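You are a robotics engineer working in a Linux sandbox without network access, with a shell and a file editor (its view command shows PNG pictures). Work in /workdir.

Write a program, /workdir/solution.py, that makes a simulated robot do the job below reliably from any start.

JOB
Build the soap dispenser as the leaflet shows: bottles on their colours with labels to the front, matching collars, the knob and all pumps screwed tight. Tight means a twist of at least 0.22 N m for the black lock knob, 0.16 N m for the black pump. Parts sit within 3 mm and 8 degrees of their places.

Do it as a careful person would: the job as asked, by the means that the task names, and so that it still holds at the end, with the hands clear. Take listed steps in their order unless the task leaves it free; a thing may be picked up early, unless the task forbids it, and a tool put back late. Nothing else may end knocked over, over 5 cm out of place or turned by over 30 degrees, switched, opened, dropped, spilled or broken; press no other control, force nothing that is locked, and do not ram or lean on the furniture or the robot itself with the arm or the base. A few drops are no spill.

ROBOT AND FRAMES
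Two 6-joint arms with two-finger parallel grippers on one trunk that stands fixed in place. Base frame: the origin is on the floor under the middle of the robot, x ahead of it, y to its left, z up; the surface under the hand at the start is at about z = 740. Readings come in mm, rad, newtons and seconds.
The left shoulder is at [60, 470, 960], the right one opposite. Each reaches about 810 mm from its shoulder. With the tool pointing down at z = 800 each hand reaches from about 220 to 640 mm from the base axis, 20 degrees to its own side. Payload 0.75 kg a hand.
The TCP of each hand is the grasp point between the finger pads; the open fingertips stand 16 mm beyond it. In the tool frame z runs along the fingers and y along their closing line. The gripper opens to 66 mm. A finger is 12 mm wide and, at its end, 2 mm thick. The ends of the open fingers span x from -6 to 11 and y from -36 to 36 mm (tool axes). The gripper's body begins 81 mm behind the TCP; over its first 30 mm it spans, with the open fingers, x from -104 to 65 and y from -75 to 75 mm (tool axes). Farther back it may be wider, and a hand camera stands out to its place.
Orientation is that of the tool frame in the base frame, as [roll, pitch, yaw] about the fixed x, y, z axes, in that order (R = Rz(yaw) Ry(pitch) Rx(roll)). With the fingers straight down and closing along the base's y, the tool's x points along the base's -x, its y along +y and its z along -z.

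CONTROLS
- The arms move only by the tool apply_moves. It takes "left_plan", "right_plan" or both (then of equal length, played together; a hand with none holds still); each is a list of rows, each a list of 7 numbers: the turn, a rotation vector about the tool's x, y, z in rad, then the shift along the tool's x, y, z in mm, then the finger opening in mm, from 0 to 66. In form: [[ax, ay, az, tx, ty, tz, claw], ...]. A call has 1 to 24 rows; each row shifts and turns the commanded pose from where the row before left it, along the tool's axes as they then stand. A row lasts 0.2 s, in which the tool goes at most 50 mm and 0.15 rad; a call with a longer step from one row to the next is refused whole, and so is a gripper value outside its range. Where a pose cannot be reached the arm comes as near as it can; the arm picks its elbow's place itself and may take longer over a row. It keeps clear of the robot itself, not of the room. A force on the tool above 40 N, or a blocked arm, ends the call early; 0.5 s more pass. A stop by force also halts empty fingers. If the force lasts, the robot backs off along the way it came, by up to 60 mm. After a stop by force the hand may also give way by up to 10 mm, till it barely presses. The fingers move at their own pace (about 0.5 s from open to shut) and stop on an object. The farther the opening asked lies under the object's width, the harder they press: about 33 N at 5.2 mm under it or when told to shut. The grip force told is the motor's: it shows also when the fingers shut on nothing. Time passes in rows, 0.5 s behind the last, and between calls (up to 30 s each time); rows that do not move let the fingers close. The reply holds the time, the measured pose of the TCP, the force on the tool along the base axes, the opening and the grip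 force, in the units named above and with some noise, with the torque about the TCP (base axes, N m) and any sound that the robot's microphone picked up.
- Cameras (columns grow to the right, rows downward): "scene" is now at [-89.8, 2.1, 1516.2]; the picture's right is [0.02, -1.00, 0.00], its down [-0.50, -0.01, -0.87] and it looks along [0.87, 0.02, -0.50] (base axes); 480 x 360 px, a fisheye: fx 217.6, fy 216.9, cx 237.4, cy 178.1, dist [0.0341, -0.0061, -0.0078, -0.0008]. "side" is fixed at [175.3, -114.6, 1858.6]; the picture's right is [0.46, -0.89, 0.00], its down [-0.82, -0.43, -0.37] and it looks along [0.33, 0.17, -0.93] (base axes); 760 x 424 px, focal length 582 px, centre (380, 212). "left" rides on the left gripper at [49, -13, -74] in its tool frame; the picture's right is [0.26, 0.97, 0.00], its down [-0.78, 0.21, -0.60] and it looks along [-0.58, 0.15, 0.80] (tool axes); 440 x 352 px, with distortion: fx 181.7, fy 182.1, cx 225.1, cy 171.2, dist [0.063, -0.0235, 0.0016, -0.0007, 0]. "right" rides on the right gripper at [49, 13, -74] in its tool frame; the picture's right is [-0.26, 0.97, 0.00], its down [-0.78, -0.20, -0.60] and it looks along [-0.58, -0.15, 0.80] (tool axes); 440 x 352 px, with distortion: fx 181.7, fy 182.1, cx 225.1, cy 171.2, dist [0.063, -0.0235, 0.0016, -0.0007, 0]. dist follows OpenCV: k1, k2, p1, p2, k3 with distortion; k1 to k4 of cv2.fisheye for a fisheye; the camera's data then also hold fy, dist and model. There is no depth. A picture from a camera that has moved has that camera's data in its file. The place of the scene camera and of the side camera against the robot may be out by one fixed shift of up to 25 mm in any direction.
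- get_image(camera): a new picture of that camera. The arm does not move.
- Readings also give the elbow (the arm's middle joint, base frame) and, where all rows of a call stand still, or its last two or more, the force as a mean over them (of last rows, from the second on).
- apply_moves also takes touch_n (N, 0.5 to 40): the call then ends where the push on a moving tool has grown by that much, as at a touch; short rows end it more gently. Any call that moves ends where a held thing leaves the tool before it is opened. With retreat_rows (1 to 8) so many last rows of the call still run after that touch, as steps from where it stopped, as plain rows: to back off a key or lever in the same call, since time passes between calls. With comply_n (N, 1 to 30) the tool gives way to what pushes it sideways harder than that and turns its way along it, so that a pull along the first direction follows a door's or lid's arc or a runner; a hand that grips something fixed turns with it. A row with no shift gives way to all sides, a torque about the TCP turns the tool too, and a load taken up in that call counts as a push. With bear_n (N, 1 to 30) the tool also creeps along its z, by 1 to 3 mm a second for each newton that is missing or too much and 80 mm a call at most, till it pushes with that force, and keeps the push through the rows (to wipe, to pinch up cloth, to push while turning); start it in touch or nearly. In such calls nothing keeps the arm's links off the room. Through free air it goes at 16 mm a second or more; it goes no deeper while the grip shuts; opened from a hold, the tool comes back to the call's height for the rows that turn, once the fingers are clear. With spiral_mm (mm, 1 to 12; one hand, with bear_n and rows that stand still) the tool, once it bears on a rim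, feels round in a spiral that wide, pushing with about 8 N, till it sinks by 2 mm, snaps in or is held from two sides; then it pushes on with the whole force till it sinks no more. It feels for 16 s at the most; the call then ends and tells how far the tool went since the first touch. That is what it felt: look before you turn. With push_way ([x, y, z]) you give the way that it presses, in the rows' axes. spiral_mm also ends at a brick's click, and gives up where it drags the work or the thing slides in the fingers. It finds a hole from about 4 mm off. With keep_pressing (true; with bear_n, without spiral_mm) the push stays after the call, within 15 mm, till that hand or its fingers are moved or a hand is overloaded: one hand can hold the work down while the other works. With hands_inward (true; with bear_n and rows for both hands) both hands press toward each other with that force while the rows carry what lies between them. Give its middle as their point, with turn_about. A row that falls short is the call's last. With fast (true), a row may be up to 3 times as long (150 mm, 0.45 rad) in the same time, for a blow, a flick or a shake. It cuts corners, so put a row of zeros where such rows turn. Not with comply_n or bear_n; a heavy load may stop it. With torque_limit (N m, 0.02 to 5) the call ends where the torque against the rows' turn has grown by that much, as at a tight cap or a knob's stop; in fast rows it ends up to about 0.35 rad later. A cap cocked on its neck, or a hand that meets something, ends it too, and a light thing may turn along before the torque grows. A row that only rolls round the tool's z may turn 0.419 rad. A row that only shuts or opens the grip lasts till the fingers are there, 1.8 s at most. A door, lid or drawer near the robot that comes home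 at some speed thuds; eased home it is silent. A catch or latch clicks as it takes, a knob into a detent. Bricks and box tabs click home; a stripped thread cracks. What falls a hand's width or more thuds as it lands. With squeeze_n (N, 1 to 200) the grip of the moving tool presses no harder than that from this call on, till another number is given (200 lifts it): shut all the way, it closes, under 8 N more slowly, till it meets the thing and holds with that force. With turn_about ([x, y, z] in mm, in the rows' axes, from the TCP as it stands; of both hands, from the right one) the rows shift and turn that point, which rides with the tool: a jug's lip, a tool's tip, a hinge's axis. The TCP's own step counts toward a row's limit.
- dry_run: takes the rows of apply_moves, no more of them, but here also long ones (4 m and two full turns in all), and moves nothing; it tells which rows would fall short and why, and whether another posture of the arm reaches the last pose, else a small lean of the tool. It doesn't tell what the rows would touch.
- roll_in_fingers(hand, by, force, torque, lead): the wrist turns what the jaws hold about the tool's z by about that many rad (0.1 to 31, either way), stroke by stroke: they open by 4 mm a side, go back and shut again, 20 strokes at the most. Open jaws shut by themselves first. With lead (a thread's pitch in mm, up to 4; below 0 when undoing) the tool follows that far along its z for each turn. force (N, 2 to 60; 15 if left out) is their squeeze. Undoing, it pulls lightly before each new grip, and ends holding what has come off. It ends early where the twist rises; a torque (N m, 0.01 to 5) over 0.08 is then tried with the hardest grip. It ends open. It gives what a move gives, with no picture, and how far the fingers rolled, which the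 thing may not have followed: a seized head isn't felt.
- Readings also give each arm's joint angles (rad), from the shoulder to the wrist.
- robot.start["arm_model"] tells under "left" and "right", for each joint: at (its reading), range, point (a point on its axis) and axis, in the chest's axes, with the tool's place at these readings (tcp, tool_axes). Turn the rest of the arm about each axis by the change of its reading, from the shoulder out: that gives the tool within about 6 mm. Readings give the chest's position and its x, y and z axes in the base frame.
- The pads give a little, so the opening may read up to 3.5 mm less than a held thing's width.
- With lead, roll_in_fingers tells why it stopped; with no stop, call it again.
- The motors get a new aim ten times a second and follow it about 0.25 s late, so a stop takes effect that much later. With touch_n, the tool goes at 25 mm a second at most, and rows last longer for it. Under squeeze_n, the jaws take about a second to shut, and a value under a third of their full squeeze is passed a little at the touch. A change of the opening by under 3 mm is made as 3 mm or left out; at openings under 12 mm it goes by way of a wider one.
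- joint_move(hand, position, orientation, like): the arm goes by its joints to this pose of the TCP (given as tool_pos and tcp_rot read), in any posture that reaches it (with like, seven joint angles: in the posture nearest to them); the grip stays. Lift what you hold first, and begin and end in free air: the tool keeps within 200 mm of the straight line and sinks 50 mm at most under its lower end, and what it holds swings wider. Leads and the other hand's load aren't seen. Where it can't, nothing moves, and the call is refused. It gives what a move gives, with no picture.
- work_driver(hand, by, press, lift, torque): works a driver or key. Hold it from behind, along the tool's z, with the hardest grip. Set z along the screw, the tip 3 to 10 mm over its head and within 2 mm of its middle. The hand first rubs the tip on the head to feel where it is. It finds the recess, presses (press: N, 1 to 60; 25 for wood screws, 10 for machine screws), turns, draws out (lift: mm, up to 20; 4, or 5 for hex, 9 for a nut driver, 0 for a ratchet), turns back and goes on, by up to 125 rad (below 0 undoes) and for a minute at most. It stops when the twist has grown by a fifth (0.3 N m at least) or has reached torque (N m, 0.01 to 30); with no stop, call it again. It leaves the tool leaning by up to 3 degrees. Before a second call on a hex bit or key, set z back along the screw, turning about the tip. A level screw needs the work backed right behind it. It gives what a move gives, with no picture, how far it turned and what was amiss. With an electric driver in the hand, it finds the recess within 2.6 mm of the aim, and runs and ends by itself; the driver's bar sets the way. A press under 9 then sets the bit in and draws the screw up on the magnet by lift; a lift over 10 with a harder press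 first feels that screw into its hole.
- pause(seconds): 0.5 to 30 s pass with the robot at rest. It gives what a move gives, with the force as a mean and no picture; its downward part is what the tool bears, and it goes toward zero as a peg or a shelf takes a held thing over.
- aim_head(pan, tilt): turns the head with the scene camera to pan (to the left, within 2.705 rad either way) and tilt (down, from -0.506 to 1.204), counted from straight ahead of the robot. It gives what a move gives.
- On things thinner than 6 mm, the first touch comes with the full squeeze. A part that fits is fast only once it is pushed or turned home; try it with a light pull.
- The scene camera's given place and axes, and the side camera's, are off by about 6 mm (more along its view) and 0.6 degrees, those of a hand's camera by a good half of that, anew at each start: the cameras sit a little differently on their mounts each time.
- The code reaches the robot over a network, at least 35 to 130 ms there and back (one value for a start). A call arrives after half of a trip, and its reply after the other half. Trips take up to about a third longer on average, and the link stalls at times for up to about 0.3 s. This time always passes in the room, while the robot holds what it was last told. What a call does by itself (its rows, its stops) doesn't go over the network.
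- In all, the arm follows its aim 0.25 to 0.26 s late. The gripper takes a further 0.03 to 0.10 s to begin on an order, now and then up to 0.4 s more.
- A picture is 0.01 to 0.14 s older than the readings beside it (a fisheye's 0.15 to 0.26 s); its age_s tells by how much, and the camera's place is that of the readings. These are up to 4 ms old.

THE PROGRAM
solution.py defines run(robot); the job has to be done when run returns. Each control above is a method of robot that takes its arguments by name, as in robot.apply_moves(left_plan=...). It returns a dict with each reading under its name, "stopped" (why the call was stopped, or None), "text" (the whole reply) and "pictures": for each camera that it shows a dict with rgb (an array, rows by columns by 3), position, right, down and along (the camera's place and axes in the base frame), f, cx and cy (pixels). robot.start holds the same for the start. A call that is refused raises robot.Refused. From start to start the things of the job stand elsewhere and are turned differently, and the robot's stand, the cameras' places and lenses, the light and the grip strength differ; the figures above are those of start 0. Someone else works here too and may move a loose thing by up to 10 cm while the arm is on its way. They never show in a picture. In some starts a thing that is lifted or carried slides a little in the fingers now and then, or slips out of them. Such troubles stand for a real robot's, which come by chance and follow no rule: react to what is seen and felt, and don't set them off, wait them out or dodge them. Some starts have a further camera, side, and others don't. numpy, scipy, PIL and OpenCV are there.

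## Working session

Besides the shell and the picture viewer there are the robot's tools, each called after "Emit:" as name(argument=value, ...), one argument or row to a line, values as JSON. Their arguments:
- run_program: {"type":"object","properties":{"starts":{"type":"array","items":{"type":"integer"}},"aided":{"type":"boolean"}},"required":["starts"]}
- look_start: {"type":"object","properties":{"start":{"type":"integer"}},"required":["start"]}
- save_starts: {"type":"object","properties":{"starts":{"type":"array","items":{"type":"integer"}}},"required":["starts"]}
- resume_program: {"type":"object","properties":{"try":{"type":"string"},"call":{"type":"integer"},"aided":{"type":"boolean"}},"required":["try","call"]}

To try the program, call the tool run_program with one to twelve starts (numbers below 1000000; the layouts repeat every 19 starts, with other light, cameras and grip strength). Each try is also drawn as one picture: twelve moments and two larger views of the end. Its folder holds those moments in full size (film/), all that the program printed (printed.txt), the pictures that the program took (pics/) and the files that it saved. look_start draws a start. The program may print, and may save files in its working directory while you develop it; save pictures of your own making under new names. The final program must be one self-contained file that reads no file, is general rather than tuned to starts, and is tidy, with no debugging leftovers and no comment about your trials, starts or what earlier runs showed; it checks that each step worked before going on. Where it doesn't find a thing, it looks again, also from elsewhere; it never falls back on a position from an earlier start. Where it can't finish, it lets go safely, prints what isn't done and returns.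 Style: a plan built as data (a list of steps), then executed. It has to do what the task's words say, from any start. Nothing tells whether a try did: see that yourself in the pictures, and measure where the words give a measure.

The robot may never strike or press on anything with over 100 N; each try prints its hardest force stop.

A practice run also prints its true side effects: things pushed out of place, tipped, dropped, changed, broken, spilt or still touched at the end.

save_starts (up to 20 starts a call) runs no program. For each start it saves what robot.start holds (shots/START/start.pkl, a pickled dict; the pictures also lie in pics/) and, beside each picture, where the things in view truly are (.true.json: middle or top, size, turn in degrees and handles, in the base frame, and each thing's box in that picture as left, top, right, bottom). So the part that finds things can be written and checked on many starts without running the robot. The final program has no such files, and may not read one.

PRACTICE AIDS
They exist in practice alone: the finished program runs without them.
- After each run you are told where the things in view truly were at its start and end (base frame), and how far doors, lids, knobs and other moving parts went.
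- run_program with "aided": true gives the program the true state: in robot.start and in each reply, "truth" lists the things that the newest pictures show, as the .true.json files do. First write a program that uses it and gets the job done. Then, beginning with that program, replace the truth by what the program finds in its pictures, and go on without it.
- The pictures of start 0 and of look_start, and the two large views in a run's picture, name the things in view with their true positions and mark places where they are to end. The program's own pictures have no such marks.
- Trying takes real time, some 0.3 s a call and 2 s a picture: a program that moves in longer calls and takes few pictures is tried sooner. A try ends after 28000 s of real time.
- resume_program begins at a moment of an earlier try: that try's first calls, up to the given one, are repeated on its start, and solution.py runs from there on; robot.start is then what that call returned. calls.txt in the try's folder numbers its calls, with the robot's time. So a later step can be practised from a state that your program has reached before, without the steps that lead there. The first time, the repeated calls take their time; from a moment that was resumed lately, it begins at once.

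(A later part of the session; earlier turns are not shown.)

```bash
cd /workdir; cat src/60_planning.py src/70_cell.py
```

```text
# ---------------------------------------------------------------- planning

HAND_BODY = np.array([*([0, y, -82, 24] for y in (-52, -26, 0, 26, 52)), [50, -11, -84, 16], [50, 11, -84, 16],
                      [-86, 0, -110, 35], [-45, 0, -115, 26], [0, 0, -130, 34], [0, 0, -170, 36], [0, 0, -205, 45]], float)
JOINT_SPARE = np.array([0.05, 0.06, 0.22, 0.1, 0.1, 0.1])
JOINT_EASE = np.array([0.3, 0.3, 0.45, 0.8, 0.5, 0.5])
STANDOFF = 75.0
CRUISE = TABLE + 160  # hands and loads travel above this level where they can
DETOUR = 3.2  # the cost of setting a part down to take it anew

Seats = namedtuple("Seats", "carrier poses rims")  # poses on the carrier; heights at which the part may catch on its way down
Move = namedtuple("Move", "cost arm handling grasp seats seat")


def hand_balls(opening):
    """Balls that fill the hand: their middles, their radii, and the gap wanted round each."""
    rise = np.array([1, 5, 10, 16, 24, 34, 46, 60, 74.0])
    half, radius = np.minimum(5.5 + 0.33 * rise, 26), np.minimum(1 + 0.215 * rise, 12)
    fingers = [np.c_[2 + across * (half - radius), side * (opening / 2 + 0.1 * rise + radius), 16 - rise, radius]
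               for side in (-1, 1) for across in (-1, 0, 1)]
    balls = np.vstack([*fingers, HAND_BODY])
    return balls[:, :3], balls[:, 3], np.clip(1.5 + 0.3 * (16 - balls[:, 2]), 2, 25)


def strain(arm, tools):
    """The cost of tool poses from the joints' nearness to their limits; infinite out of reach."""
    q = joints_for(arm.side, tools) - arm.offsets()
    room = np.minimum(q - JOINT_LOW, JOINT_HIGH - q)
    costs = np.sum(ramp(room - JOINT_SPARE, JOINT_EASE, 0) ** 2 + 5 * ramp(room, JOINT_SPARE, 0), -1)
    return np.where(room.min(-1) > 0, costs, np.inf)


def crowding(scenery, tools, opening):
    """The cost of tool poses from the hand's nearness to things; infinite where it would touch."""
    middles, radii, wanted = hand_balls(opening)
    ease = (scenery.gaps(apply_each(tools, middles), radii) / wanted).min(-1)
    return np.where(ease > 0, 4 * ramp(ease, 1, 0) ** 2 + 5 * ramp(ease, 0.25, 0), np.inf)


class Handling:
    """A way to hold a part: across a pinch point that lies depth beyond the TCP, at various yaws and leans."""

    def __init__(self, kind, width, opening, pinch, depth, leans, yaws=np.arange(24) * np.pi / 12, cost=0.0):
        self.width, self.opening, self.pinch, self.depth, self.leans = width, opening, np.array(pinch, float), depth, leans
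        grasps = np.array([self.grasp(yaw, lean) for lean in leans for yaw in yaws])
        middles, radii, _ = hand_balls(width + 3)
        clear = Scenery([fixture(kind, np.eye(4))]).gaps(apply_each(grasps, middles), radii, floor=-1e3).min(1) > 1
        self.grasps, self.costs = grasps[clear], np.repeat(cost + np.abs(leans) + (np.array(leans) < 0) * 0.2, len(yaws))[clear]

    def grasp(self, yaw, lean):
        R = pointing(yaw, lean)
        return frame(R, self.pinch + 4 * abs(lean) * UP - R @ [1.5, 0, self.depth])


CARRYING = {
    "plate": [Handling("plate", 31.8, 52, (0, 43, 2), 4.5, (-0.3, 0, 0.1, 0.2, 0.3, 0.4, 0.55, 0.7, 0.85), (-np.pi / 2, np.pi / 2)),
              *(Handling("plate", 53.4, OPEN, (x, 0, 2), 6, (0, 0.15, 0.3, 0.45, 0.6), (0, np.pi), 1.5) for x in (-35, 35))],
    "knob": [Handling("knob", 28, 52, (0, 0, 10.5), 11, (-0.3, 0, 0.2, 0.4, 0.55, 0.7))],
    "pump": [Handling("pump", 32.8, 54, (0, 0, 10), 10, (-0.3, 0, 0.25, 0.5, 0.7)),
             Handling("pump", 32.8, 48, (0, 0, 7), 12, (-1.3, -1.15, -1.0, 0.85, 1.0, 1.15, 1.3), np.arange(36) * np.pi / 18),
             Handling("pump", 11, 26, (0, 0, -21), 9, (-1.9, -1.57, -1.25, 1.25, 1.57, 1.9), cost=0.5)],
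    **dict.fromkeys(BOTTLES, [Handling("blue bottle", 23.6, 50, (0, 0, 116), 7, (-0.3, 0, 0.2, 0.4, 0.6, 0.8)),
                              Handling("blue bottle", 52, OPEN, (0, 0, 58), 6, (-1.0, 0.8, 1.0, 1.2), np.arange(4) * np.pi / 2, 4.0)]),
    **dict.fromkeys(COLLARS, [Handling("blue collar", 39.4, 60, (0, 0, 5.5), 13, (-0.3, 0, 0.2, 0.4, 0.55))]),
}


def site_costs(arm, scenery, opening, grasps, seats):
    """For each seat and grasp, the cost of coming to the tool pose from behind and of rising from it."""
    tools = (seats.carrier.pose() @ seats.poses if seats.carrier else seats.poses)[:, None] @ grasps
    behind, above = within_reach(arm.side, backed(tools, STANDOFF)), lifted(tools, max(seats.rims, default=0) + 6)
    costs = strain(arm, tools) + 0.3 * strain(arm, behind) + 0.6 * strain(arm, above)
    for pose in arm.shunned:
        costs += 2 * ramp(norm(apply_each(tools, HAND_BODY[:, :3]) - apply(pose, HAND_BODY[:, :3])).max(-1), 70, 25)
    for poses in (tools, backed(tools, 30), behind, above) if scenery else ():
        reached = np.isfinite(costs)
        if reached.any():
            costs[reached] += (1.0 if poses is tools else 0.3) * crowding(scenery, poses[reached], opening)
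    return costs


def spare_seats(cell, thing):
    """Where a part can be set down for a while: the plate on its rest, anything else on the bare table, a pump also in the rack."""
    scenery, rack, rest, spares = cell.scenery(thing), cell.thing("rack"), cell.thing("rest"), []
    if thing.kind == "plate":
        poses = [rest.pose() @ frame(rz(yaw + skew)) @ frame(p=(0, y, REST_TOP)) for yaw in (0, np.pi) for skew in (-0.2, 0, 0.2) for y in (-20, 0, 14)]
        poses = [pose for pose in poses if apply(pose, thing.shape.skin)[:, 0].min() > PLATFORM_EDGE + 6]
        scenery = cell.scenery(thing, rest)
    else:
        grid, room, rests = (40, 60, LYING_PUMPS[::3]) if thing.kind == "pump" else (20, 30, headings(8))
        spots = np.mgrid[220:641:grid, -480:321:grid, 0:1].reshape(3, -1).T
        spots = spots[scenery.gaps(spots + (TABLE + 8) * UP, cap=room, floor=0) >= room]
        poses = [shifted(pose, spot) for spot in spots if cv2.pointPolygonTest(cell.ground, spot[:2].tolist(), True) > 10 for pose in rests]
    if poses:
        poses = np.array(poses)
        spares.append(Seats(None, poses[scenery.gaps(apply_each(poses, thing.shape.skin[::3]), cap=10, floor=0).min(1) > 8], ()))
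    if thing.kind == "pump":
        holes = [hole for hole in np.array([(x, 0, RACK_TOP) for x in RACK_HOLES]) if scenery.gaps(apply(rack.pose(), [hole + 15 * UP]))[0] > 5]
        spares.append(Seats(rack, np.array([frame(rz(k * np.pi / 6), hole) for hole in holes for k in range(12)]), (94, 23)))
    return [spare for spare in spares if len(spare.poses)]


def plan_move(cell, thing, seats, detours=True, obstacles=()):
    """The best way to bring a part to its seats: straight there, or first to a spare seat from which that is easier."""
    arms, scenery = cell.arms.values(), cell.scenery(thing, more=obstacles)

    def costs(arm, handling, grasps, places, checked=True):
        return site_costs(arm, checked and scenery, handling.opening, grasps, places)

    def holds_at(places):
        """Arms and grasps that serve at one of the places, with their costs."""
        options = [(arm, handling, handling.costs + costs(arm, handling, handling.grasps, places).min(0) + 0.7 * arm.parked)
                   for arm in arms for handling in CARRYING[thing.kind]]
        least = min(cost.min() for _, _, cost in options) + 2 * DETOUR
        return [(arm, handling, handling.grasps[cost < least], cost[cost < least]) for arm, handling, cost in options if cost.min() < least]

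    def least_costs(holds, places, checked):
        return np.min([(cost + costs(arm, handling, grasps, places, checked)).min(1) for arm, handling, grasps, cost in holds], 0)

    def cheapest(places, extra):
        tables = [(cost + costs(arm, handling, grasps, places) + extra, arm, handling, grasps) for arm, handling, grasps, cost in starts]
        table, arm, handling, grasps = min(tables, key=lambda entry: entry[0].min())
        seat, grasp = np.unravel_index(table.argmin(), table.shape)
        return Move(table.min(), arm, handling, grasps[grasp], places, places.poses[seat])

    starts = [(arm, thing.handling, (inverse(thing.pose()) @ arm.pose())[None], 0) for arm in arms if thing.carrier is arm.hand]
    starts = starts or holds_at(Seats(None, thing.pose()[None], (94 if thing.carrier or thing.kind == "pump" else 0,)))
    if not starts:
        return Move(np.inf, *[None] * 5)
    best = cheapest(seats, 0)
    ends = detours and best.cost > DETOUR and holds_at(seats)
    for spare in spare_seats(cell, thing) if ends else ():
        poses = spare.carrier.pose() @ spare.poses if spare.carrier else spare.poses
        squeeze = 2 * ramp(scenery.gaps(apply_each(poses, thing.shape.skin), floor=0).min(1), 30, 10) * (not spare.carrier)
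        chosen = np.argsort(least_costs(starts, spare, False) + squeeze + least_costs(ends, spare, False))[:30]
        spare = spare._replace(poses=spare.poses[chosen])
        best = min(best, cheapest(spare, (DETOUR + squeeze[chosen] + least_costs(ends, spare, True))[:, None]), key=lambda move: move.cost)
    return best


def path_rows(side, path):
    """How many rows each stretch of a joint path takes, and the tool's poses along it."""
    poses = np.array([forward(side, q) for q in path])
    cosines = (np.einsum("kij,kij->k", poses[1:, :3, :3], poses[:-1, :3, :3]) - 1) / 2
    rows = [norm(np.diff(poses[:, :3, 3], axis=0)) / 38, np.arccos(np.clip(cosines, -1, 1)) / 0.135, np.abs(np.diff(path, axis=0)).max(1) / 0.16]
    return np.max(rows, 0) + 1e-6, poses


def route(arm, scenery, goal, load):
    """Joint waypoints to a goal that keep the hand and its load (points in the tool's frame) clear."""
    middles, radii, _ = hand_balls(max(arm.width(), arm.claw))
    middles, radii = np.vstack([middles, load]), np.r_[radii, np.zeros(len(load))]

    def leg(a, b, tight_ends):
        rows, poses = path_rows(arm.side, np.linspace(a, b, int(np.abs(b - a).max() / 0.07) + 4))
        balls = apply_each(poses, middles)
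        gaps = scenery.gaps(balls, radii, 35.0).min(1)
        sideways = norm(np.diff(poses[:, :2, 3], axis=0)) / 38
        low = ramp((balls[1:, :, 2] - radii).min(1), CRUISE, CRUISE - 40) @ sideways
        lack = min([10.0, *(gaps[end] - 0.3 * abs(gaps[end]) - 0.5 for end in tight_ends)]) - gaps.min()
        return rows.sum() + 1.5 * low + 25 * ramp(gaps[1:], 35, 0) ** 2 @ rows + 300 * (lack > 0) + 1e4 * (lack > 4)

    def stops_near(q):
        pose = forward(arm.side, q)
        inward = unit((shoulder(arm.side) - pose[:3, 3]) * [1, 1, 0])
        poses = [shifted(pose, up * UP + back * inward) for up in (40, 90, 150) for back in (0, 60, 140) if pose[2, 3] + up < 1120]
        stops = [joints_for(arm.side, pose) for pose in (*poses, backed(pose, 60))] + [q - (0, up, 0, 0, 0, 0) for up in (0.15, 0.3)]
        return [q] + [stop for stop in stops if within_limits(stop - arm.offsets())]

    start, end = arm.joints(), joints_for(arm.side, within_reach(arm.side, goal))
    starts = [(leg(start, stop, [0]), stop) for stop in stops_near(start)]
    ends = [(leg(stop, end, [-1]), stop) for stop in stops_near(end)]
    pairs = sorted(((a + b + np.abs(p - q).max() / 0.16, a + b, p, q) for a, p in starts for b, q in ends), key=lambda pair: pair[0])
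    best = 1e4, None
    for least, so_far, p, q in pairs:
        if least < best[0]:
            cost = so_far + leg(p, q, [0] * (p is start) + [-1] * (q is end))
            best = min(best, (cost, [start, p, q, end]), key=lambda option: option[0])
    if best[1] is None:
        raise NoWay("there is no clear way for the arm")
    return best[1]


def timed(side, waypoints):
    """One joint position for each row along waypoints, eased at both ends."""
    path = np.vstack([np.linspace(a, b, 12) for a, b in zip(waypoints, waypoints[1:])])
    times = np.r_[0, np.cumsum(path_rows(side, path)[0])]
    paces = np.r_[0.35, 0.7, np.ones(max(int(times[-1] - 1.0), 0)), 0.7, 0.35]
    moments = np.cumsum(paces) / paces.sum() * times[-1]
    return np.transpose([np.interp(moments, times, joint) for joint in path.T])


def viewpoints(arm, scenery, points, yaw=None, facing=None, distances=(170, 240, 310)):
    """Tool poses from which the hand's camera sees points well, with their costs, best first."""
    middle, view = points.mean(0), arm.camera.last_open_view
    bearing = np.arctan2(*(middle - shoulder(arm.side))[[1, 0]])
    turns, leans, backs = np.array([(turn, lean, back) for turn in np.arange(-7, 8) * 0.35 for lean in (-0.25, 0.0, 0.25, 0.5, 0.75) for back in distances]).T
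    axes = np.array([frame(pointing(bearing + turn, lean), middle) for turn, lean in zip(turns, leans)])
    tools = backed(axes, backs[:, None])
    tools = np.vstack([tools, shifted(tools, tools[:, :3, 0] * backs[:, None] * 0.6)])
    eyes = tools @ inverse(arm.pose()) @ arm.camera.pose()
    local = (points - eyes[:, None, :3, 3]) @ eyes[:, :3, :3]
    shown = (view.pick(view.clear, view.through_lens(local)) > 0) & (local[..., 2] > 40)
    costs = 0.5 * strain(arm, tools) + 6 * (1 - shown.mean(1)) + norm(eyes[:, :3, 3] - middle) / 300
    costs += 0.1 * np.abs(joints_for(arm.side, tools) - arm.joints()).max(1) + 2 * ramp(tools[:, 2, 3], CRUISE + 30, CRUISE - 30)
    if yaw is not None:
        costs += np.tile(np.abs(turns - yaw * SIDE[arm.side]), 2)
    if facing is not None:
        costs += 8 * ramp(unit(eyes[:, :3, 3] - middle) @ facing, 0.5, 0.1)
    best = [k for k in np.argsort(costs)[:25] if costs[k] < np.inf]
    for k in best:
        depths = scenery.first_hits(eyes[k, :3, 3], points)[1]
        costs[k] += 6 * np.mean(shown[k] & (depths < norm(points - eyes[k, :3, 3]) - 30)) + 2 * crowding(scenery, tools[k], OPEN + 20)
    return sorted(((costs[k], arm, tools[k]) for k in best if costs[k] < np.inf), key=lambda option: option[0])


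# ---------------------------------------------------------------- looking and moving

LARGE = ("leaflet", "rack", *BOTTLES, "stand")
SMALL = ("plate", *COLLARS, "pump", "pump", "pump", "knob")
SURVEY_VIEWS = [("right", 470, -540, 0.0), ("right", 330, -300, 1.2), ("right", 500, -280, -0.6), ("right", 380, -70, 0.3),
                ("left", 300, 330, 0.6), ("left", 500, 300, -0.9), ("left", 340, 60, 1.2), ("left", 480, 60, 0.0)]


def patch(x, y, reach):
    """Points on a square of the table."""
    return np.mgrid[-1:1:5j, -1:1:5j, 0:1].reshape(3, -1).T * reach + [x, y, TABLE + 15]


class Cell:
    """The robot, and what it knows of the things on the table."""

    def __init__(self, robot):
        self.link, self.belief = Link(robot), Belief()
        self.arms = {side: Arm(self.link, side, self.belief) for side in SIDE}
        self.head, self.tried, self.ground, self.unseen = Camera(self.belief), None, None, list(SURVEY_VIEWS)
        self.things = [Thing(self.belief, kind) for kind in ("room", "rest", *LARGE, *SMALL)]
        self.thing("room").put(np.eye(4), SURE)
        for arm in self.arms.values():
            self.view_from(arm, robot.start["pictures"][arm.side])

    def thing(self, kind):
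        return next(thing for thing in self.things if thing.kind == kind)

    def held_by(self, arm):
        return next((thing for thing in self.things if thing.known and thing.carrier is arm.hand), None)

    def scenery(self, *without, more=()):
        """What a hand has to keep clear of; a wall may stand close beyond the outermost things."""
        things = [thing for thing in self.things if thing.known and not thing.held]
        ys = [thing.pose()[1, 3] for thing in things]
        walls = [fixture("wall", frame(p=(0, y, 0))) for y in (min(-725, min(ys) - 150), max(725, max(ys) + 150))]
        return Scenery([thing for thing in (*things, *walls, *more) if thing not in without])

    def view_from(self, arm, picture):
        arm.hand.note_posture()
        view = View(picture, arm.camera, arm.hand, arm.width())
        if arm.width() > OPEN - 1:
            arm.camera.mounted = arm.camera.mounted or fit_mount(view, self.belief)
            arm.camera.last_open_view = view
        return view

    def look_over(self):
        """Seeks the large things with the head's camera."""
        picture = self.link.call("get_image", camera="scene")["pictures"]["scene"]
        self.head.mount(picture, SCENE_CAMERA_DOUBT)
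        view = View(picture, self.head)
        found = [thing for thing in map(self.thing, LARGE) if not thing.known and search(view, thing, self.things, self.belief)]
        fit(view, found, self.things, self.belief)
        for thing in found:
            thing.doubt(0.4 * STANDING)

    def look(self, arm, seeking=()):
        """Brings the belief up to date from a picture of the hand's camera; gives the things that it confirms."""
        view = self.view_from(arm, self.link.call("get_image", camera=arm.side)["pictures"][arm.side])
        for thing in self.things:
            thing.sightings *= thing.found
            if thing.fixed and thing.carrier and thing.kind not in THREADS:
                self.belief.fade(thing.part, 0.7, 0.7 * SEATED)
        seen = observe(view, self.things, self.belief)
        for thing, (match, size) in seen.items():
            if match > 0.5 or size > 30 and (view.is_near(thing) or not thing.proven):
                asked = 0.65 if thing in seeking and thing.kind == "pump" else 0.35 if thing.proven and not thing.held else 0.5
                thing.astray = match < asked and not thing.fixed
        missing = [thing for thing in self.things if thing.kind in LOOKOUTS and (thing.astray and thing in seen or thing in seeking)]
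        failed, new = set(), []
        for thing in missing:
            if thing.kind not in failed and not thing.found:
                near = None if thing in seeking else thing.pose()[:3, 3]
                new.append(thing) if search(view, thing, self.things, self.belief, near) else failed.add(thing.kind)
        if new:
            seen.update(fit(view, new, self.things, self.belief))
        if self.thing("plate") in new and not self.thing("rest").known:
            self.thing("rest").put(lifted(self.thing("plate").pose(), -REST_TOP), SURE, self.thing("plate"))
        confirmed = [thing for thing, (match, size) in seen.items() if match > 0.5 and size >= 12]
        for thing in confirmed:
            thing.sightings += 1
            if thing.kind in LABELLED and not thing.fixed:
                note_label(view, thing, Scenery(self.things))
            if thing.kind == "pump" and view.is_near(thing, 320):
                note_spout(view, thing, self.things)
        return confirmed

    def park(self, arm):
        if not arm.parked:
            self.move(arm, frame(pointing(0.6 * SIDE[arm.side]), (250, -580 * SIDE[arm.side], 1060)))
            arm.parked = True

    def travel(self, arm, goal):
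        """Takes a hand to a goal through free air, with the other arm out of the way."""
        for other in self.arms.values():
            if other is not arm:
                self.park(other)
        arm.parked = False
        self.move(arm, goal)

    def move(self, arm, goal):
        held = self.held_by(arm)
        load = apply(inverse(arm.pose()) @ held.pose(), held.shape.skin) if held else np.zeros((0, 3))
        if not arm.follow(timed(arm.side, route(arm, self.scenery(), goal, load))):
            raise Trouble(f"the {arm.side} arm was stopped on its way")

    def look_at(self, points, sides=tuple(SIDE), seeking=(), **wishes):
        """Looks at points from the best viewpoint of the given arms."""
        options = [(cost + 0.7 * arm.parked, arm, tool) for side in sides if not self.held_by(self.arms[side])
                   for cost, arm, tool in viewpoints(self.arms[side], self.scenery(), points, **wishes)[:3]]
        for _, arm, tool in sorted(options, key=lambda option: option[0]):
            arm.claw = OPEN
            with contextlib.suppress(NoWay):
                self.travel(arm, tool)
                return self.look(arm, seeking)
        return []

    def confirm(self, thing, arm):
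        """Makes sure that a thing is where it is believed to be, from the hand's place or else from others."""
        if thing in self.look(arm):
            return
        for yaw in (None, 1.0, -1.0):
            if thing in self.look_at(apply(thing.pose(), thing.shape.skin[::7]), [arm.side], yaw=yaw):
                return
        thing.astray = True
        raise Trouble(f"the {thing.kind} is not where it should be")

    def inspect(self, thing):
        """Looks at a thing closely, from three sides."""
        for yaw in (0.0, 1.0, -1.0):
            self.look_at(apply(thing.pose(), thing.shape.skin[::7]), seeking=[thing], yaw=yaw, distances=(130, 170))

    def seek(self, thing):
        """Looks over the table, spot by spot and from several sides, till a thing is found and a second look bears that out."""
        rack = self.thing("rack")
        hints = [thing.pose()[:3, 3]] if thing.known else []
        if thing.kind == "pump" and rack.known:
            hints += [apply(rack.pose(), (x, 0, 0)) for x in (-150, 150, 0)]
        spots = [np.array([x, y, TABLE]) for x in (270, 430, 590) for y in range(-600, 601, 200)]
        spots = hints + sorted(spots, key=lambda spot: min(norm(spot - hint) for hint in hints or [spots[3]]))
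        views = [(spot, yaw) for spot in hints for yaw in (0.0, 1.2, -1.2)] + [(spot, yaw) for yaw in (0.0, 1.2) for spot in spots]
        for spot, yaw in views:
            if thing.found and not thing.proven:
                thing.astray = thing not in self.look_at(apply(thing.pose(), thing.shape.skin[::7]), yaw=yaw)
            if thing.proven:
                return
            self.look_at(patch(*spot[:2], 90), seeking=[thing], yaw=yaw)
        if not thing.found:
            raise Trouble(f"the {thing.kind} was not found")

    def seek_label(self, bottle):
        """Looks at a bottle's unseen faces till the label's face is known."""
        for attempt in range(5):
            if bottle.shape is LABELLED[bottle.kind]:
                return
            faces = [bottle.pose() @ frame(rz(k * np.pi / 2)) for k in range(4) if bottle.label_votes[k] > -0.6]
            faces = sorted(faces or [bottle.pose()], key=lambda face: -face[0, 1])
            face = faces[attempt // 2 % len(faces)]
            self.look_at(apply(face, LABEL_POINTS), facing=-face[:3, 1] @ rz(0.5 * (attempt % 2)))
        if bottle.shape is not LABELLED[bottle.kind]:
            raise Trouble(f"the label of the {bottle.kind} was not found")
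```

```bash
cd /workdir; cat src/80_steps.py src/90_run.py
```

```text
# ---------------------------------------------------------------- taking and putting

HOVER = 8.0
HEMMED_IN = 8.0  # the cost of a grip from which a part had better lie elsewhere
PECKS = 18


def survey(cell, step):
    """Finds every thing of the job, and with that the offsets of both arms."""
    cell.link.call("aim_head", pan=0.0, tilt=0.95)
    for arm in cell.arms.values():
        cell.park(arm)
    cell.look_over()
    while cell.unseen:
        side, x, y, yaw = cell.unseen.pop(0)
        cell.look_at(patch(x, y, 130), [side], cell.things, yaw=yaw, distances=(240, 310))
    for thing in cell.things:
        if thing.kind in LOOKOUTS and thing.kind != "leaflet":
            cell.seek(thing)
    feet = np.vstack([apply(thing.pose(), thing.shape.skin) for thing in cell.things if thing.kind in LOOKOUTS and thing.known])
    cell.ground = cv2.convexHull(feet[feet[:, 2] < TABLE + 20, :2].astype(np.float32))
    return True


def aim(cell, arm, goal, point, within):
    """Moves and looks by turns till a point of the tool hovers a short dip above a goal that follows the belief."""
    for _ in range(3):
        arm.settle(goal(), point, 4.0, HOVER, 4.0)
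        cell.look(arm)
        off, turn = arm.miss(goal(), point)
        if off < 5 and turn < 0.03:
            break
    arm.settle(goal(), point, within, HOVER, 4.0)


def holds(arm, thing):
    return abs(arm.width() + 1 - thing.handling.width) < 4.5


def lift(arm, thing, rise):
    """Raises a part that has just been gripped; one that lies under the robot's platform is drawn out first."""
    tool, under = arm.pose(), PLATFORM_EDGE + 12 - apply(thing.pose(), thing.shape.skin)[:, 0].min()
    if under > 0:
        tool = shifted(tool, (under, 0, 7))
        if not arm.follow(arm.line(lifted(arm.pose(), 7), 10.0) + arm.line(tool, 10.0, lifted(arm.pose(), 7)), free=False):
            return False
    return arm.go(within_reach(arm.side, lifted(tool, rise)), 15.0, free=False)


def take(cell, thing, move):
    """Comes at a part from behind the grasp, looking as it goes, grips it and lifts it."""
    if move.cost == np.inf:
        cell.inspect(thing)
        raise Trouble(f"no hand can get at the {thing.kind}")
    arm, handling, grasp, planned = move.arm, move.handling, move.grasp, thing.pose() @ move.grasp

    def check_place():
        distance, turn = apart(thing.pose() @ grasp, planned)
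        if thing.astray or distance > 20 or turn > 0.25 or thing.shape is SHAPES[thing.kind] and thing.kind in LABELLED:
            raise Trouble(f"the {thing.kind} is not as it was seen")

    arm.claw, thing.handling, cell.tried = handling.opening, handling, (arm, planned)
    cell.travel(arm, within_reach(arm.side, backed(planned, STANDOFF)))
    if thing not in cell.look(arm):
        thing.astray = True
    check_place()
    if not arm.go(backed(thing.pose() @ grasp, 8), 16.0):
        thing.doubt(thing.slack)
        raise Trouble(f"the hand was stopped short of the {thing.kind}")
    cell.look(arm)
    check_place()
    arm.settle(thing.pose() @ grasp, (0, 0, handling.depth), slack=1.5)
    arm.grip(0)
    if not holds(arm, thing):
        thing.doubt(thing.slack)
        raise Trouble(f"the fingers missed the {thing.kind}")
    for other in cell.things:
        if other.carrier is thing:
            other.put(other.pose(), SURE)
    rise = 110 if thing.carrier or thing.kind == "pump" else 45
    aside = apply(inverse(arm.pose()) @ thing.pose(), handling.pinch)[1] * arm.pose()[:3, 1]
    thing.put(shifted(thing.pose(), -aside), GRIPPED, arm.hand)
    if not lift(arm, thing, rise):
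        raise Trouble(f"the {thing.kind} did not come up")
    cell.look(arm)


def lower(arm, point, rim, spacing):
    """Dips a point of the tool past the level of a rim, pecking along a spiral where the part catches; tells whether it got past."""
    goal = forward(arm.side, arm.dipped(arm.joints(), point, rim))
    for _ in range(2):
        if arm.level(point) > rim + 5:
            arm.dip(point, rim + 2.5, free=True)
    if arm.level(point) > rim - 2.5:
        arm.dip(point, rim - 8)
    for k in range(1, PECKS):
        caught = arm.level(point)
        if caught < rim - 2.5 or arm.width() < 3:
            break
        arm.dip(point, caught + 5, free=True)
        aside = spun(shifted(goal, spacing * k ** 0.5 * rz(2.4 * k)[:, 0]), apply(goal, point), 0.008 * k ** 0.5 * np.sin(1.7 * k))
        arm.dip(point, caught - 8, first=[arm.trimmed(aside, point)] * 2)
    return arm.level(point) < rim - 2.5


def put(cell, thing, move):
    """Lowers a held part past each rim onto its seat, and lets go of it."""
    arm, carrier, rims = move.arm, move.seats.carrier, move.seats.rims

    def seat():
        return carrier.pose() @ move.seat if carrier else move.seat

    def goal(height):
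        return lifted(seat(), height) @ inverse(thing.pose()) @ arm.pose()

    def height():
        return thing.pose()[2, 3] - seat()[2, 3]

    def check_grip():
        if not holds(arm, thing):
            raise Trouble(f"the {thing.kind} slipped out of the fingers")

    cell.tried = arm, goal(0)
    cell.travel(arm, goal(max(rims, default=0) + 18))
    thing.doubt(0.5 * GRIPPED)
    cell.look(arm)
    for passed, rim in zip((np.inf, *rims), rims):
        depth = (rims[-1] - rim) * (thing.kind == "pump")
        for attempt in range(3):
            check_grip()
            point = apply(inverse(arm.pose()) @ thing.pose(), (0, 0, depth))
            if attempt or passed > rim + 15:
                aim(cell, arm, lambda: goal(rim), point, 1.5 if depth else 0.5)
                check_grip()
            if lower(arm, point, seat()[2, 3] + rim + depth, 2.0 if depth else 0.65):
                break
            arm.dip(point, arm.level(point) + HOVER, free=True)
            thing.doubt(0.5 * GRIPPED)
        else:
            raise Trouble(f"the {thing.kind} catches on its way down")
    point = apply(inverse(arm.pose()), thing.pose()[:3, 3])
    if height() > 8:
        arm.go(goal(2), 5.0, free=False)
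    if height() > 1:
        arm.dip(point, seat()[2, 3] - 7)
    check_grip()
    thing.doubt(0.5 * GRIPPED)
    cell.look(arm)
    if height() > 4.5 or thing.pose()[:3, 2] @ seat()[:3, 2] < np.cos(0.2):
        raise Trouble(f"the {thing.kind} does not go all the way down")
    slack = PERCHED if carrier else STANDING if upright(seat()) else LYING
    if carrier:
        thing.put(seat(), SET_DOWN, carrier)
        carrier.doubt(JOSTLED)
    else:
        thing.put(shifted(seat(), (thing.pose() - seat())[:3, 3] * [1, 1, 0]), 0.4 * slack)
    thing.slack = slack
    arm.let_go(thing.handling.opening, 50)
    cell.confirm(thing, arm)


def note_fall(thing):
    thing.put(frame(rz(heading(thing.pose())), np.r_[thing.pose()[:2, 3], TABLE]), STANDING)
    thing.astray = thing.fallen = True


def set_aside(cell, thing):
    """Sets a held part down on a spare seat; where it hangs too askew for that, it is lowered there as it is."""
    arm, spares = cell.arms[thing.carrier.side], spare_seats(cell, thing)
    for move in (plan_move(cell, thing, spare, False) for spare in spares):
        if move.cost < np.inf:
            return put(cell, thing, move)
    spots = np.vstack([spare.poses[:, :3, 3] for spare in spares if not spare.carrier] or [[*thing.pose()[:2, 3], TABLE]])
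    spot, skin = spots[np.argmin(norm(spots - thing.pose()[:3, 3]))], apply(thing.pose(), thing.shape.skin)
    goal = shifted(arm.pose(), spot - [*skin.mean(0)[:2], skin[:, 2].min()])
    cell.travel(arm, lifted(goal, 40))
    arm.go(within_reach(arm.side, goal), 10.0, free=False)
    note_fall(thing)
    arm.let_go(thing.handling.opening, 50)


def seated(thing, seats):
    """Where a part lies on one of the seats, that seat turned as the part is; else None."""
    error = inverse(seats.carrier.pose() @ seats.poses[0]) @ thing.pose()
    turn = norm(turn_of(error[:3, :3])) if len(seats.poses) == 1 else np.arccos(min(error[2, 2], 1))
    if norm(error[:2, 3]) < 4.5 and abs(error[2, 3]) < 3.5 and turn < np.radians(6):
        return thing.pose() @ inverse(error) @ frame(rz(heading(error) * (len(seats.poses) > 1)))
    return None


def fit_part(cell, step):
    """Tells whether a part is in its place on the stand; if not, brings it there, or to a spare seat on its way."""
    stand = cell.thing("stand")
    yaws = [0.0] if step.kind in (*LABELLED, "plate") else np.arange(12) * np.pi / 6
    seats = Seats(stand, np.array([frame(rz(yaw), step.place) for yaw in yaws]), step.rims)
    loose = [thing for thing in cell.things if thing.kind == step.kind and not thing.fixed]
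    thing = min(loose, key=lambda thing: (not thing.held, thing.carrier is not stand, thing.astray, thing.carrier is None))
    if not thing.held:
        cell.seek(thing)
        if thing.kind in LABELLED:
            cell.seek_label(thing)
        if seated(thing, seats) is not None:
            thing.put(seated(thing, seats), SEATED + TURNED * [0, 0, thing.kind == "pump", 0, 0, 0], stand)
            thing.fixed = stand.fixed = True
            return True
        take(cell, thing, plan_move(cell, thing, seats))
    move = plan_move(cell, thing, seats)
    put(cell, thing, move) if move.cost < np.inf else set_aside(cell, thing)
    return False


def make_room(cell, step):
    """Tells whether the finished dispenser would leave each lying pump within reach; if not, moves one of them aside."""
    def grip(thing, *obstacles):
        return plan_move(cell, thing, Seats(None, thing.pose()[None], ()), False, obstacles)

    dispenser = fixture("dispenser", cell.thing("stand").pose())
    for thing in cell.things:
        if thing.kind == step.kind and not thing.carrier and grip(thing, dispenser).cost > HEMMED_IN:
            cell.inspect(thing)
            cell.seek(thing)
            if grip(thing, dispenser).cost > grip(thing).cost + HEMMED_IN:
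                take(cell, thing, grip(thing))
        if thing.held:
            set_aside(cell, thing)
            return False
    return True


# ---------------------------------------------------------------- screwing

Thread = namedtuple("Thread", "pinch width pitch turn twist")  # height and width of the grip; mm a turn; rad and N m till tight
THREADS = {"knob": Thread(10.5, 28.0, 1.25, 39.0, 0.22), "pump": Thread(38.0, 23.0, 3.0, 12.7, 0.16)}
STROKE_LEANS = (0.0, 0.07, 0.14, 0.21, 0.28, 0.36, 0.45, 0.55, 0.65)
SLANT = 0.26  # how far from level the closing line may get in a stroke


def screwing_pose(thing, yaw, lean):
    R = turned(lean) @ pointing(yaw)
    return frame(R, thing.pose()[:3, 3] + (THREADS[thing.kind].pinch + 4 * norm(lean)) * UP - 11 * R[:, 2])


def plan_strokes(cell, thing, opening):
    """The arm and the lean (a turn off the upright) that allow the best strokes, and the yaws at which these end and begin."""
    scenery, options = cell.scenery(thing), []
    for arm in cell.arms.values():
        bearing = np.arctan2(*(thing.pose()[:3, 3] - shoulder(arm.side))[[1, 0]])
        yaws = bearing + np.arange(-60, 61) * 0.05
        for lean in np.outer(STROKE_LEANS, -rz(bearing)[:, 1]):
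            tools = np.array([screwing_pose(thing, yaw, lean) for yaw in yaws])
            usable = (np.maximum(strain(arm, tools), crowding(scenery, tools, opening + 4)) < 1.9) & (np.abs(tools[:, 2, 1]) < SLANT)
            for a, b in np.flatnonzero(np.diff(np.r_[0, usable, 0])).reshape(-1, 2):
                options.append(((yaws[b - 1] - yaws[a]) * (1 - norm(lean)) * (1 - 0.1 * arm.parked), arm, lean, yaws[a], yaws[b - 1]))
    if not options or max(option[0] for option in options) < 0.1:
        raise Trouble(f"no hand can turn the {thing.kind}")
    return max(options, key=lambda option: option[0])[1:]


class Stroke:
    """A clockwise turn of a hand round a screwed part, made by the last joint alone."""

    def __init__(self, arm, thing):
        self.arm, self.thing, self.joints, self.asked = arm, thing, arm.joints(), 0.0

    def on(self, angle, pace=0.4, **options):
        angles = np.linspace(self.asked, self.asked + angle, int(abs(angle) / pace - 1e-6) + 2)[1:]
        free = self.arm.follow([self.joints + np.r_[np.zeros(5), SIDE[self.arm.side] * a] for a in angles], free=False, **options)
        self.asked = angles[-1] if free else self.made()
        return free

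    def made(self):
        return SIDE[self.arm.side] * (self.arm.joints() - self.joints)[5]

    def twist(self):
        return self.arm.twist_about(self.thing.pose()[:3, 3])

    def holds(self):
        return abs(self.arm.width() + 1 - THREADS[self.thing.kind].width) < 4.5

    def wring(self, span, idle, needed):
        """Adds twist in small steps; tells whether it has come to more than is needed."""
        twists = []
        while self.asked < span and len(twists) < 12 and self.holds():
            self.on(0.03)
            twists.append(self.twist() - idle)
            if twists[-1] > needed + 0.11 or len(twists) > 5 and min(twists[-4:]) > 1.05 * needed:
                return self.holds()
        return False


def tighten(cell, step):
    """Screws the part at a place down, stroke by stroke, till it takes the twist."""
    stand, thread, spout = cell.thing("stand"), THREADS[step.kind], step.kind == "pump"
    place = apply(stand.pose(), step.place)
    thing = min((thing for thing in cell.things if thing.kind == step.kind and thing.fixed), key=lambda thing: norm(thing.pose()[:3, 3] - place))
    opening, idle, stopped_at = OPEN if spout else 46.0, [], None
    arm, lean, last, first = plan_strokes(cell, thing, opening)
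    askew = np.clip((np.pi - first + last) / 2 + 0.2, 0.45, 1.1)
    for _ in range(int(3 * thread.turn / (first - last)) + 6):
        yaw = first - spout * max(0.0, (first - heading(thing.pose()) + np.pi / 2 + askew) % np.pi - 2 * askew)
        arm.claw = opening
        if stopped_at is None:
            cell.travel(arm, backed(screwing_pose(thing, yaw, lean), 45))
        else:
            Stroke(arm, thing).on(stopped_at - yaw)
        cell.look(arm)
        arm.settle(screwing_pose(thing, yaw, lean), (0, 0, 11))
        arm.grip(0)
        stroke, span = Stroke(arm, thing), yaw - last
        if not stroke.holds():
            raise Trouble(f"the fingers missed the {thing.kind}")
        brisk = np.clip(thread.turn - 0.7 - thing.turned, 0, span)
        free = brisk < 0.05 or stroke.on(brisk, torque_limit=1.3 * thread.twist)
        if free and brisk > 0.3:
            idle.append(stroke.twist())
        rest = np.clip(np.median(idle), 0.0, 0.16) if idle else 0.08
        while free and stroke.asked < span - 0.05 and stroke.twist() - rest < 0.7 * thread.twist:
            free = stroke.on(min(span - stroke.asked, 0.7), 0.06, torque_limit=thread.twist)
        tight = (not free or stroke.twist() - rest >= 0.7 * thread.twist) and stroke.wring(span + 0.1, rest, thread.twist)
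        made = stroke.made()
        thing.turned, stopped_at = thing.turned + made, yaw - made
        thing.put(spun(lifted(thing.pose(), -made * thread.pitch / (2 * np.pi)), thing.pose()[:3, 3], -made), TURNED, stand)
        stand.doubt(JOSTLED)
        arm.let_go(opening, 50 if tight else 35 * spout)
        if tight:
            cell.look(arm)
            if thing.turned < 0.8 * thread.turn:
                raise Trouble(f"the {thing.kind} jams before it is down")
            return True
        if thing.turned > 1.15 * thread.turn + 3:
            break
    raise Trouble(f"the {thing.kind} does not get tight")


# ---------------------------------------------------------------- the job

Step = namedtuple("Step", "action kind place rims words")
ATTEMPTS = 10


def build_plan(stand):
    """The leaflet's steps in its order; each arm starts with the pocket that is farthest from it."""
    rightward = sorted(COLOURS, key=lambda colour: -apply(stand.pose(), (POCKET_X[colour], 0, 0))[1])
    plan = [Step(make_room, "pump", None, (), "move the pumps clear of the stand")]
    plan += [Step(fit_part, f"{colour} bottle", (POCKET_X[colour], POCKET_Y, FLOOR), (15,), f"stand the {colour} bottle on its colour")
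             for colour in reversed(rightward)]
    plan += [Step(fit_part, "plate", (0, POCKET_Y, SHOULDERS), (27, 18), "lay the lock plate over the necks"),
             Step(fit_part, "knob", (0, POST_Y, STUD_TOP - 6), (6,), "set the lock knob on the post"),
             Step(tighten, "knob", (0, POST_Y, PLATE_TOP), (), "screw the lock knob tight")]
    plan += [Step(fit_part, f"{colour} collar", (POCKET_X[colour], POCKET_Y, PLATE_TOP), (23,), f"put the {colour} collar on its bottle")
             for colour in reversed(rightward)]
    for colour in rightward:
        neck = (POCKET_X[colour], POCKET_Y, NECK_TOP - 8)
        plan += [Step(fit_part, "pump", neck, (102, 31, 8), f"set a pump into the {colour} bottle"),
                 Step(tighten, "pump", neck, (), f"screw the pump of the {colour} bottle tight")]
    return plan


def recover(cell):
    """After trouble: notes what has left the fingers, and takes the hand out of its tight spot."""
    if cell.tried:
        cell.tried[0].shunned.append(cell.tried[1])
    for arm in cell.arms.values():
        held = cell.held_by(arm)
        if held and holds(arm, held):
            for _ in range(2):
                bottom = apply(held.pose(), held.shape.skin)[:, 2].min()
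                arm.go(within_reach(arm.side, lifted(arm.pose(), np.clip(TABLE + 155 - bottom, 5, 120))), 12.0, free=False)
                held.doubt(2 * GRIPPED)
                cell.look(arm)
            continue
        if held:
            note_fall(held)
        if not arm.parked:
            arm.let_go(arm.claw or min(arm.width() + 24, OPEN), 50 if arm.pose()[2, 3] < CRUISE + 30 else 0)


def perform(cell, step):
    for _ in range(ATTEMPTS):
        cell.tried = None
        try:
            if step.action(cell, step):
                return
        except Trouble as trouble:
            print(f"While trying to {step.words}: {trouble}.")
            recover(cell)
    raise Trouble(f"it was not possible to {step.words}")


def finish(cell):
    """Sets down what a hand still holds, and takes both hands away."""
    for arm in cell.arms.values():
        held = cell.held_by(arm)
        if held:
            set_aside(cell, held)
        cell.park(arm)


def run(robot):
    cell, plan = Cell(robot), None
    try:
        perform(cell, Step(survey, None, None, (), "find the things"))
        plan = build_plan(cell.thing("stand"))
        while plan:
            perform(cell, plan[0])
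            plan.pop(0)
        print("The dispenser is built.")
    except (Trouble, robot.Refused) as trouble:
        print(f"Giving up: {trouble}. Not done:", "; ".join(step.words for step in plan) if plan else "the whole job")
    try:
        finish(cell)
    except (Trouble, robot.Refused) as trouble:
        print(f"The hands could not be cleared: {trouble}.")
```

```bash
cd /workdir; cat dev/harness.py; cat dev/mk.sh; cat dev/show.py; ls dev; ls runs | tail -20
```

```text
class _D: n=0; log=[]; truth=None; seen={}; pic=None; out=None; t=0
def _say(*a): print(f"#{_D.n} t{_D.t:.0f}",*a,file=_D.out,flush=True)
def _where(): return '>'.join(f.name for f in _tb.extract_stack() if f.name in('survey','take','put','aim','lower','tighten','recover','seek','seek_label','let_go','settle','travel','park','wring','on','grip','finish','dip','confirm','inspect','lift','set_aside'))
_call=Link.call
def _logged(s,c,**a):
    r=_call(s,c,**a); _D.n+=1; _D.t=r.get('t',_D.t)
    _D.log.append((_D.n,c,_where(),a,{k:v for k,v in r.items() if k not in('pictures','arm_model')}))
    if c=='get_image':
        _D.truth=r.get('truth'); _D.pic=r['pictures'][a['camera']]
        dump_state((_D.cell,a['camera'],_D.pic,_D.truth,[_D.cell.things.index(t) for t in getattr(_D,'seeking',())]),f'snaps/look{_D.n}.pk')
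    if r.get('stopped') or 'out of reach' in r['text'] or 'heard' in r['text'] or 'sound' in r['text']:
        _say('   >>',_where(),' | '.join(l for l in r['text'].split('\n') if not l.startswith(('left_','right_','t:','chest','head','left joints','right joints','taken')))[:330])
    return r
Link.call=_logged
_observe,_fit0=observe,fit
def observe(view,things,belief):
    _D.seen=_observe(view,things,belief); return _D.seen
_look=Cell.look
def _looked(s,arm,seeking=()):
    _D.seeking=seeking; known=[t for t in s.things if t.known and not t.astray]; t0=_tm.process_time(); r=_look(s,arm,seeking)
    new=[short(t.kind) for t in s.things if t.known and not t.astray and t not in known]
    _say('  look',arm.side[0],_where(),f'{_tm.process_time()-t0:.1f}s',('NEW '+' '.join(new)) if new else '',tell(s,_D.seen,_D.truth)); return r
Cell.look=_looked
_plan_move=plan_move
def plan_move(cell,thing,seats,*a):
    m=_plan_move(cell,thing,seats,*a)
    if m.cost==np.inf: _say(" plan",thing.kind,"NONE"); return m
    _say(f" plan {thing.kind} {m.arm.side} h{CARRYING[thing.kind].index(m.handling)} cost {m.cost:.1f} lean {np.arccos(min(1,-m.grasp[2,2]))*np.sign(-m.grasp[2,0]):.2f}",'' if m.seats is seats else f'via {m.seat[:2,3].round()}'); return m
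_plan_strokes=plan_strokes
def plan_strokes(*a):
    o=_plan_strokes(*a); _say(f" strokes {o[0].side} lean {norm(o[1]):.2f} span {o[3]-o[2]:.1f}"); return o
def _wrap(owner,name,text):
    f=owner[name] if isinstance(owner,dict) else getattr(owner,name)
    def g(*a,**k):
        n=_D.n; r=f(*a,**k); _say('   ',name,f'[{_D.n-n}]',text(r,*a,**k)); return r
    if isinstance(owner,dict): owner[name]=g
    else: setattr(owner,name,g)
_f=lambda v,d=1:'('+','.join(f'{x:.{d}f}' for x in v)+')'
_wrap(Arm,'settle',lambda r,s,goal,point,*a,**k:f"{r} off {s.miss(goal,point)[0]:.1f} {1e3*s.miss(goal,point)[1]:.0f}mrad z {s.level(point)-apply(goal,point)[2]:.1f} q3 {s.read_joints()[2]:.2f}")
_wrap(Arm,'grip',lambda r,s,o:f"{o} -> {r} F{_f(s.reading('wrist_force'),0)} grip {s.reading('finger_force')}")
_lower=lower
def lower(arm,point,rim,*a): _D.before=apply(forward(arm.side,arm.dipped(arm.joints(),point,rim)),point); return _lower(arm,point,rim,*a)
_dip=Arm.dip
def _dipped(s,point,level,free=False,first=()):
    r=_dip(s,point,level,free,first)
    if 'lower' in _where(): _say('      dip',free,_f(apply(s.pose(),point)-_D.before),f'asked {level-_D.before[2]:.1f}','Fz',s.reading('wrist_force')[2])
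    return r
Arm.dip=_dipped
_wrap(_G,'lower',lambda r,arm,point,rim,*a:f"{r} {_f(apply(arm.pose(),point)-_D.before)} F{_f(arm.reading('wrist_force'),0)} w {arm.width()}")
def _placed(r,cell,thing,move):
    e=inverse((move.seats.carrier.pose() if move.seats.carrier else np.eye(4))@move.seat)@thing.pose()
    return f"off {_f(e[:3,3])} turn {_f(np.degrees(turn_of(e[:3,:3])))}"
_wrap(_G,'put',_placed)
_spout=note_spout
def note_spout(view,pump,sc):
    a=pump.pose(); _spout(view,pump,sc)
    if apart(a,pump.pose())[1]>0.01: _say(' SPOUT turned',np.degrees(apart(a,pump.pose())[1]).round())
_wrap(Stroke,'on',lambda r,s,angle,*a,**k:f"{r} {angle:.2f} made {s.made():.2f} twist {s.twist():.2f} lead {1e3*s.arm.lead()[5]:.0f} w {s.arm.width()} slant {s.arm.pose()[2,1]:.2f} F{_f(s.arm.reading('wrist_force'),0)} M{_f(s.arm.reading('moment'),2)}")
_recover=recover
def recover(cell):
    import sys; _say(' TROUBLE',sys.exc_info()[1]); _recover(cell)
_perform,_survey,_build,_Cell,_run=perform,survey,build_plan,Cell,run
class _Stop(BaseException): pass
def perform(cell,step):
    if step.action is _survey: return None if RESUME else _perform(cell,step)
    k=_D.words.index(step.words)-1
    if k<0: _say('STEP -1'); return _perform(cell,step)
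    if ONLY and k not in ONLY: return
    if ONLY and step.kind=='pump' and step.action is fit_part:
        for t in cell.things:
            if t.kind=='pump' and t.carrier is cell.thing('rack'): t.fixed=True
        if all(t.fixed for t in cell.things if t.kind=='pump'): raise _Stop
    dump_state((cell,_D.n,k),f'snaps/step{k}.pk'); _say(f'STEP {k}',step.words)
    if k>=STOP_AT:
        if STOP_AT==0:
            for t in cell.things:
                if t.kind=='pump' and t.carrier is None:
                    for yaw in (0.0,1.0,-1.0): cell.look_at(apply(t.pose(),t.shape.skin[::7]),['right'],yaw=yaw,distances=(130,170))
            dump_state((cell,_D.n,k),'snaps/world.pk')
        raise _Stop
    _perform(cell,step)
    if step.action is tighten: _say(' turned',[round(t.turned,2) for t in cell.things if t.turned])
def build_plan(stand):
    plan=_build(stand); _D.words=[s.words for s in plan]; return plan[_D.first+1 if RESUME else 0:]
def run(robot):
    _os.makedirs('snaps',exist_ok=True); _D.out=open('trace.txt','w'); _D.first=0
    if RESUME:
        _D.cell,_D.n,_D.first=load_state(RESUME); _D.cell.link.robot=robot; _D.cell.link.readings=robot.start
    else: _D.cell=_Cell(robot)
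    keep=_D.cell; _G['Cell']=type('Cell',(),{'__new__':lambda c,r:(_G.__setitem__('Cell',_Cell),keep)[1]})
    try: _run(robot)
    except _Stop: pass
    finally: _say('END'); _pk.dump(_D.log,open('calls.pk','wb'))
# usage: mk.sh [stop_at] [resume snapshot]
cd /workdir; { cat src/*.py dev/snap.py; echo "STOP_AT=${1:-99}; RESUME='${2:-}'; ONLY=[${3:-}]"; cat dev/harness.py; } > solution.py; python3 -c "exec(open('solution.py').read())" && echo built
# usage: show.py RUN from_step to_step [names to keep in look lines]
import sys,re,glob
run=glob.glob(f'/workdir/runs/{sys.argv[1]}*')[0]; lo,hi=int(sys.argv[2]),int(sys.argv[3]); keep=sys.argv[4].split(',') if len(sys.argv)>4 else None
on=lo<0; n=0; mx=int(sys.argv[5]) if len(sys.argv)>5 else 90
for l in open(run+'/trace.txt'):
    m=re.search(r'STEP (\d+)',l)
    if m: on=lo<=int(m[1])<=hi
    if not on: continue
    l=l.rstrip()
    if ' look ' in l:
        if keep is None or keep==['']: continue
        m=re.match(r'(.*? [\d.]+s )(.*)',l); parts=[p.strip() for p in m[2].split('  ') if p.strip()]
        l=m[1]+'  '.join(p for p in parts if any(p.lstrip('^').startswith(k) for k in keep) or p.startswith('NEW') or '!' in p)
    print(re.sub(r'(?<=\S) {3,}',' ',l)[:230]); n+=1
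    if n>=mx: break
allfake.sh
ba.py
c1.py
c2.py
c3.py
calls.py
cam.py
col.py
e1.py
e2.py
e3.py
e4.py
e5.py
ed.py
exp_knob.py
explib.py
fake.py
fing.py
fitkin.py
geo.py
geo4.py
harness.py
joints.py
kin.py
layouts.py
lib.py
m1.py
m2.py
m3.py
m4.py
m5.py
m6.py
m7.py
m8.py
m9.py
mech.py
mk.sh
moved.py
replay.py
show.py
snap.py
stat.py
t1.py
t10.py
t11.py
t12.py
t13.py
t14.py
t15.py
t16.py
t17.py
t18.py
t19.py
t2.py
t20.py
t20b.py
t21.py
t22.py
t23.py
t24.py
t25.py
t3.py
t4.py
t5.py
t6.py
t7.py
t8.py
t9.py
tr.py
view.py
w2.py
worlds.pkl
worlds.py
worlds_old.pkl
worlds_raw.pkl
029_start50
029_start52
029_start53
029_start55
030_start57
030_start65
030_start66
030_start74
031_start76
031_start79
031_start80
031_start84
031_start85
031_start90
031_start93
031_start94
032_start76
032_start90
032_start93
032_start94
```

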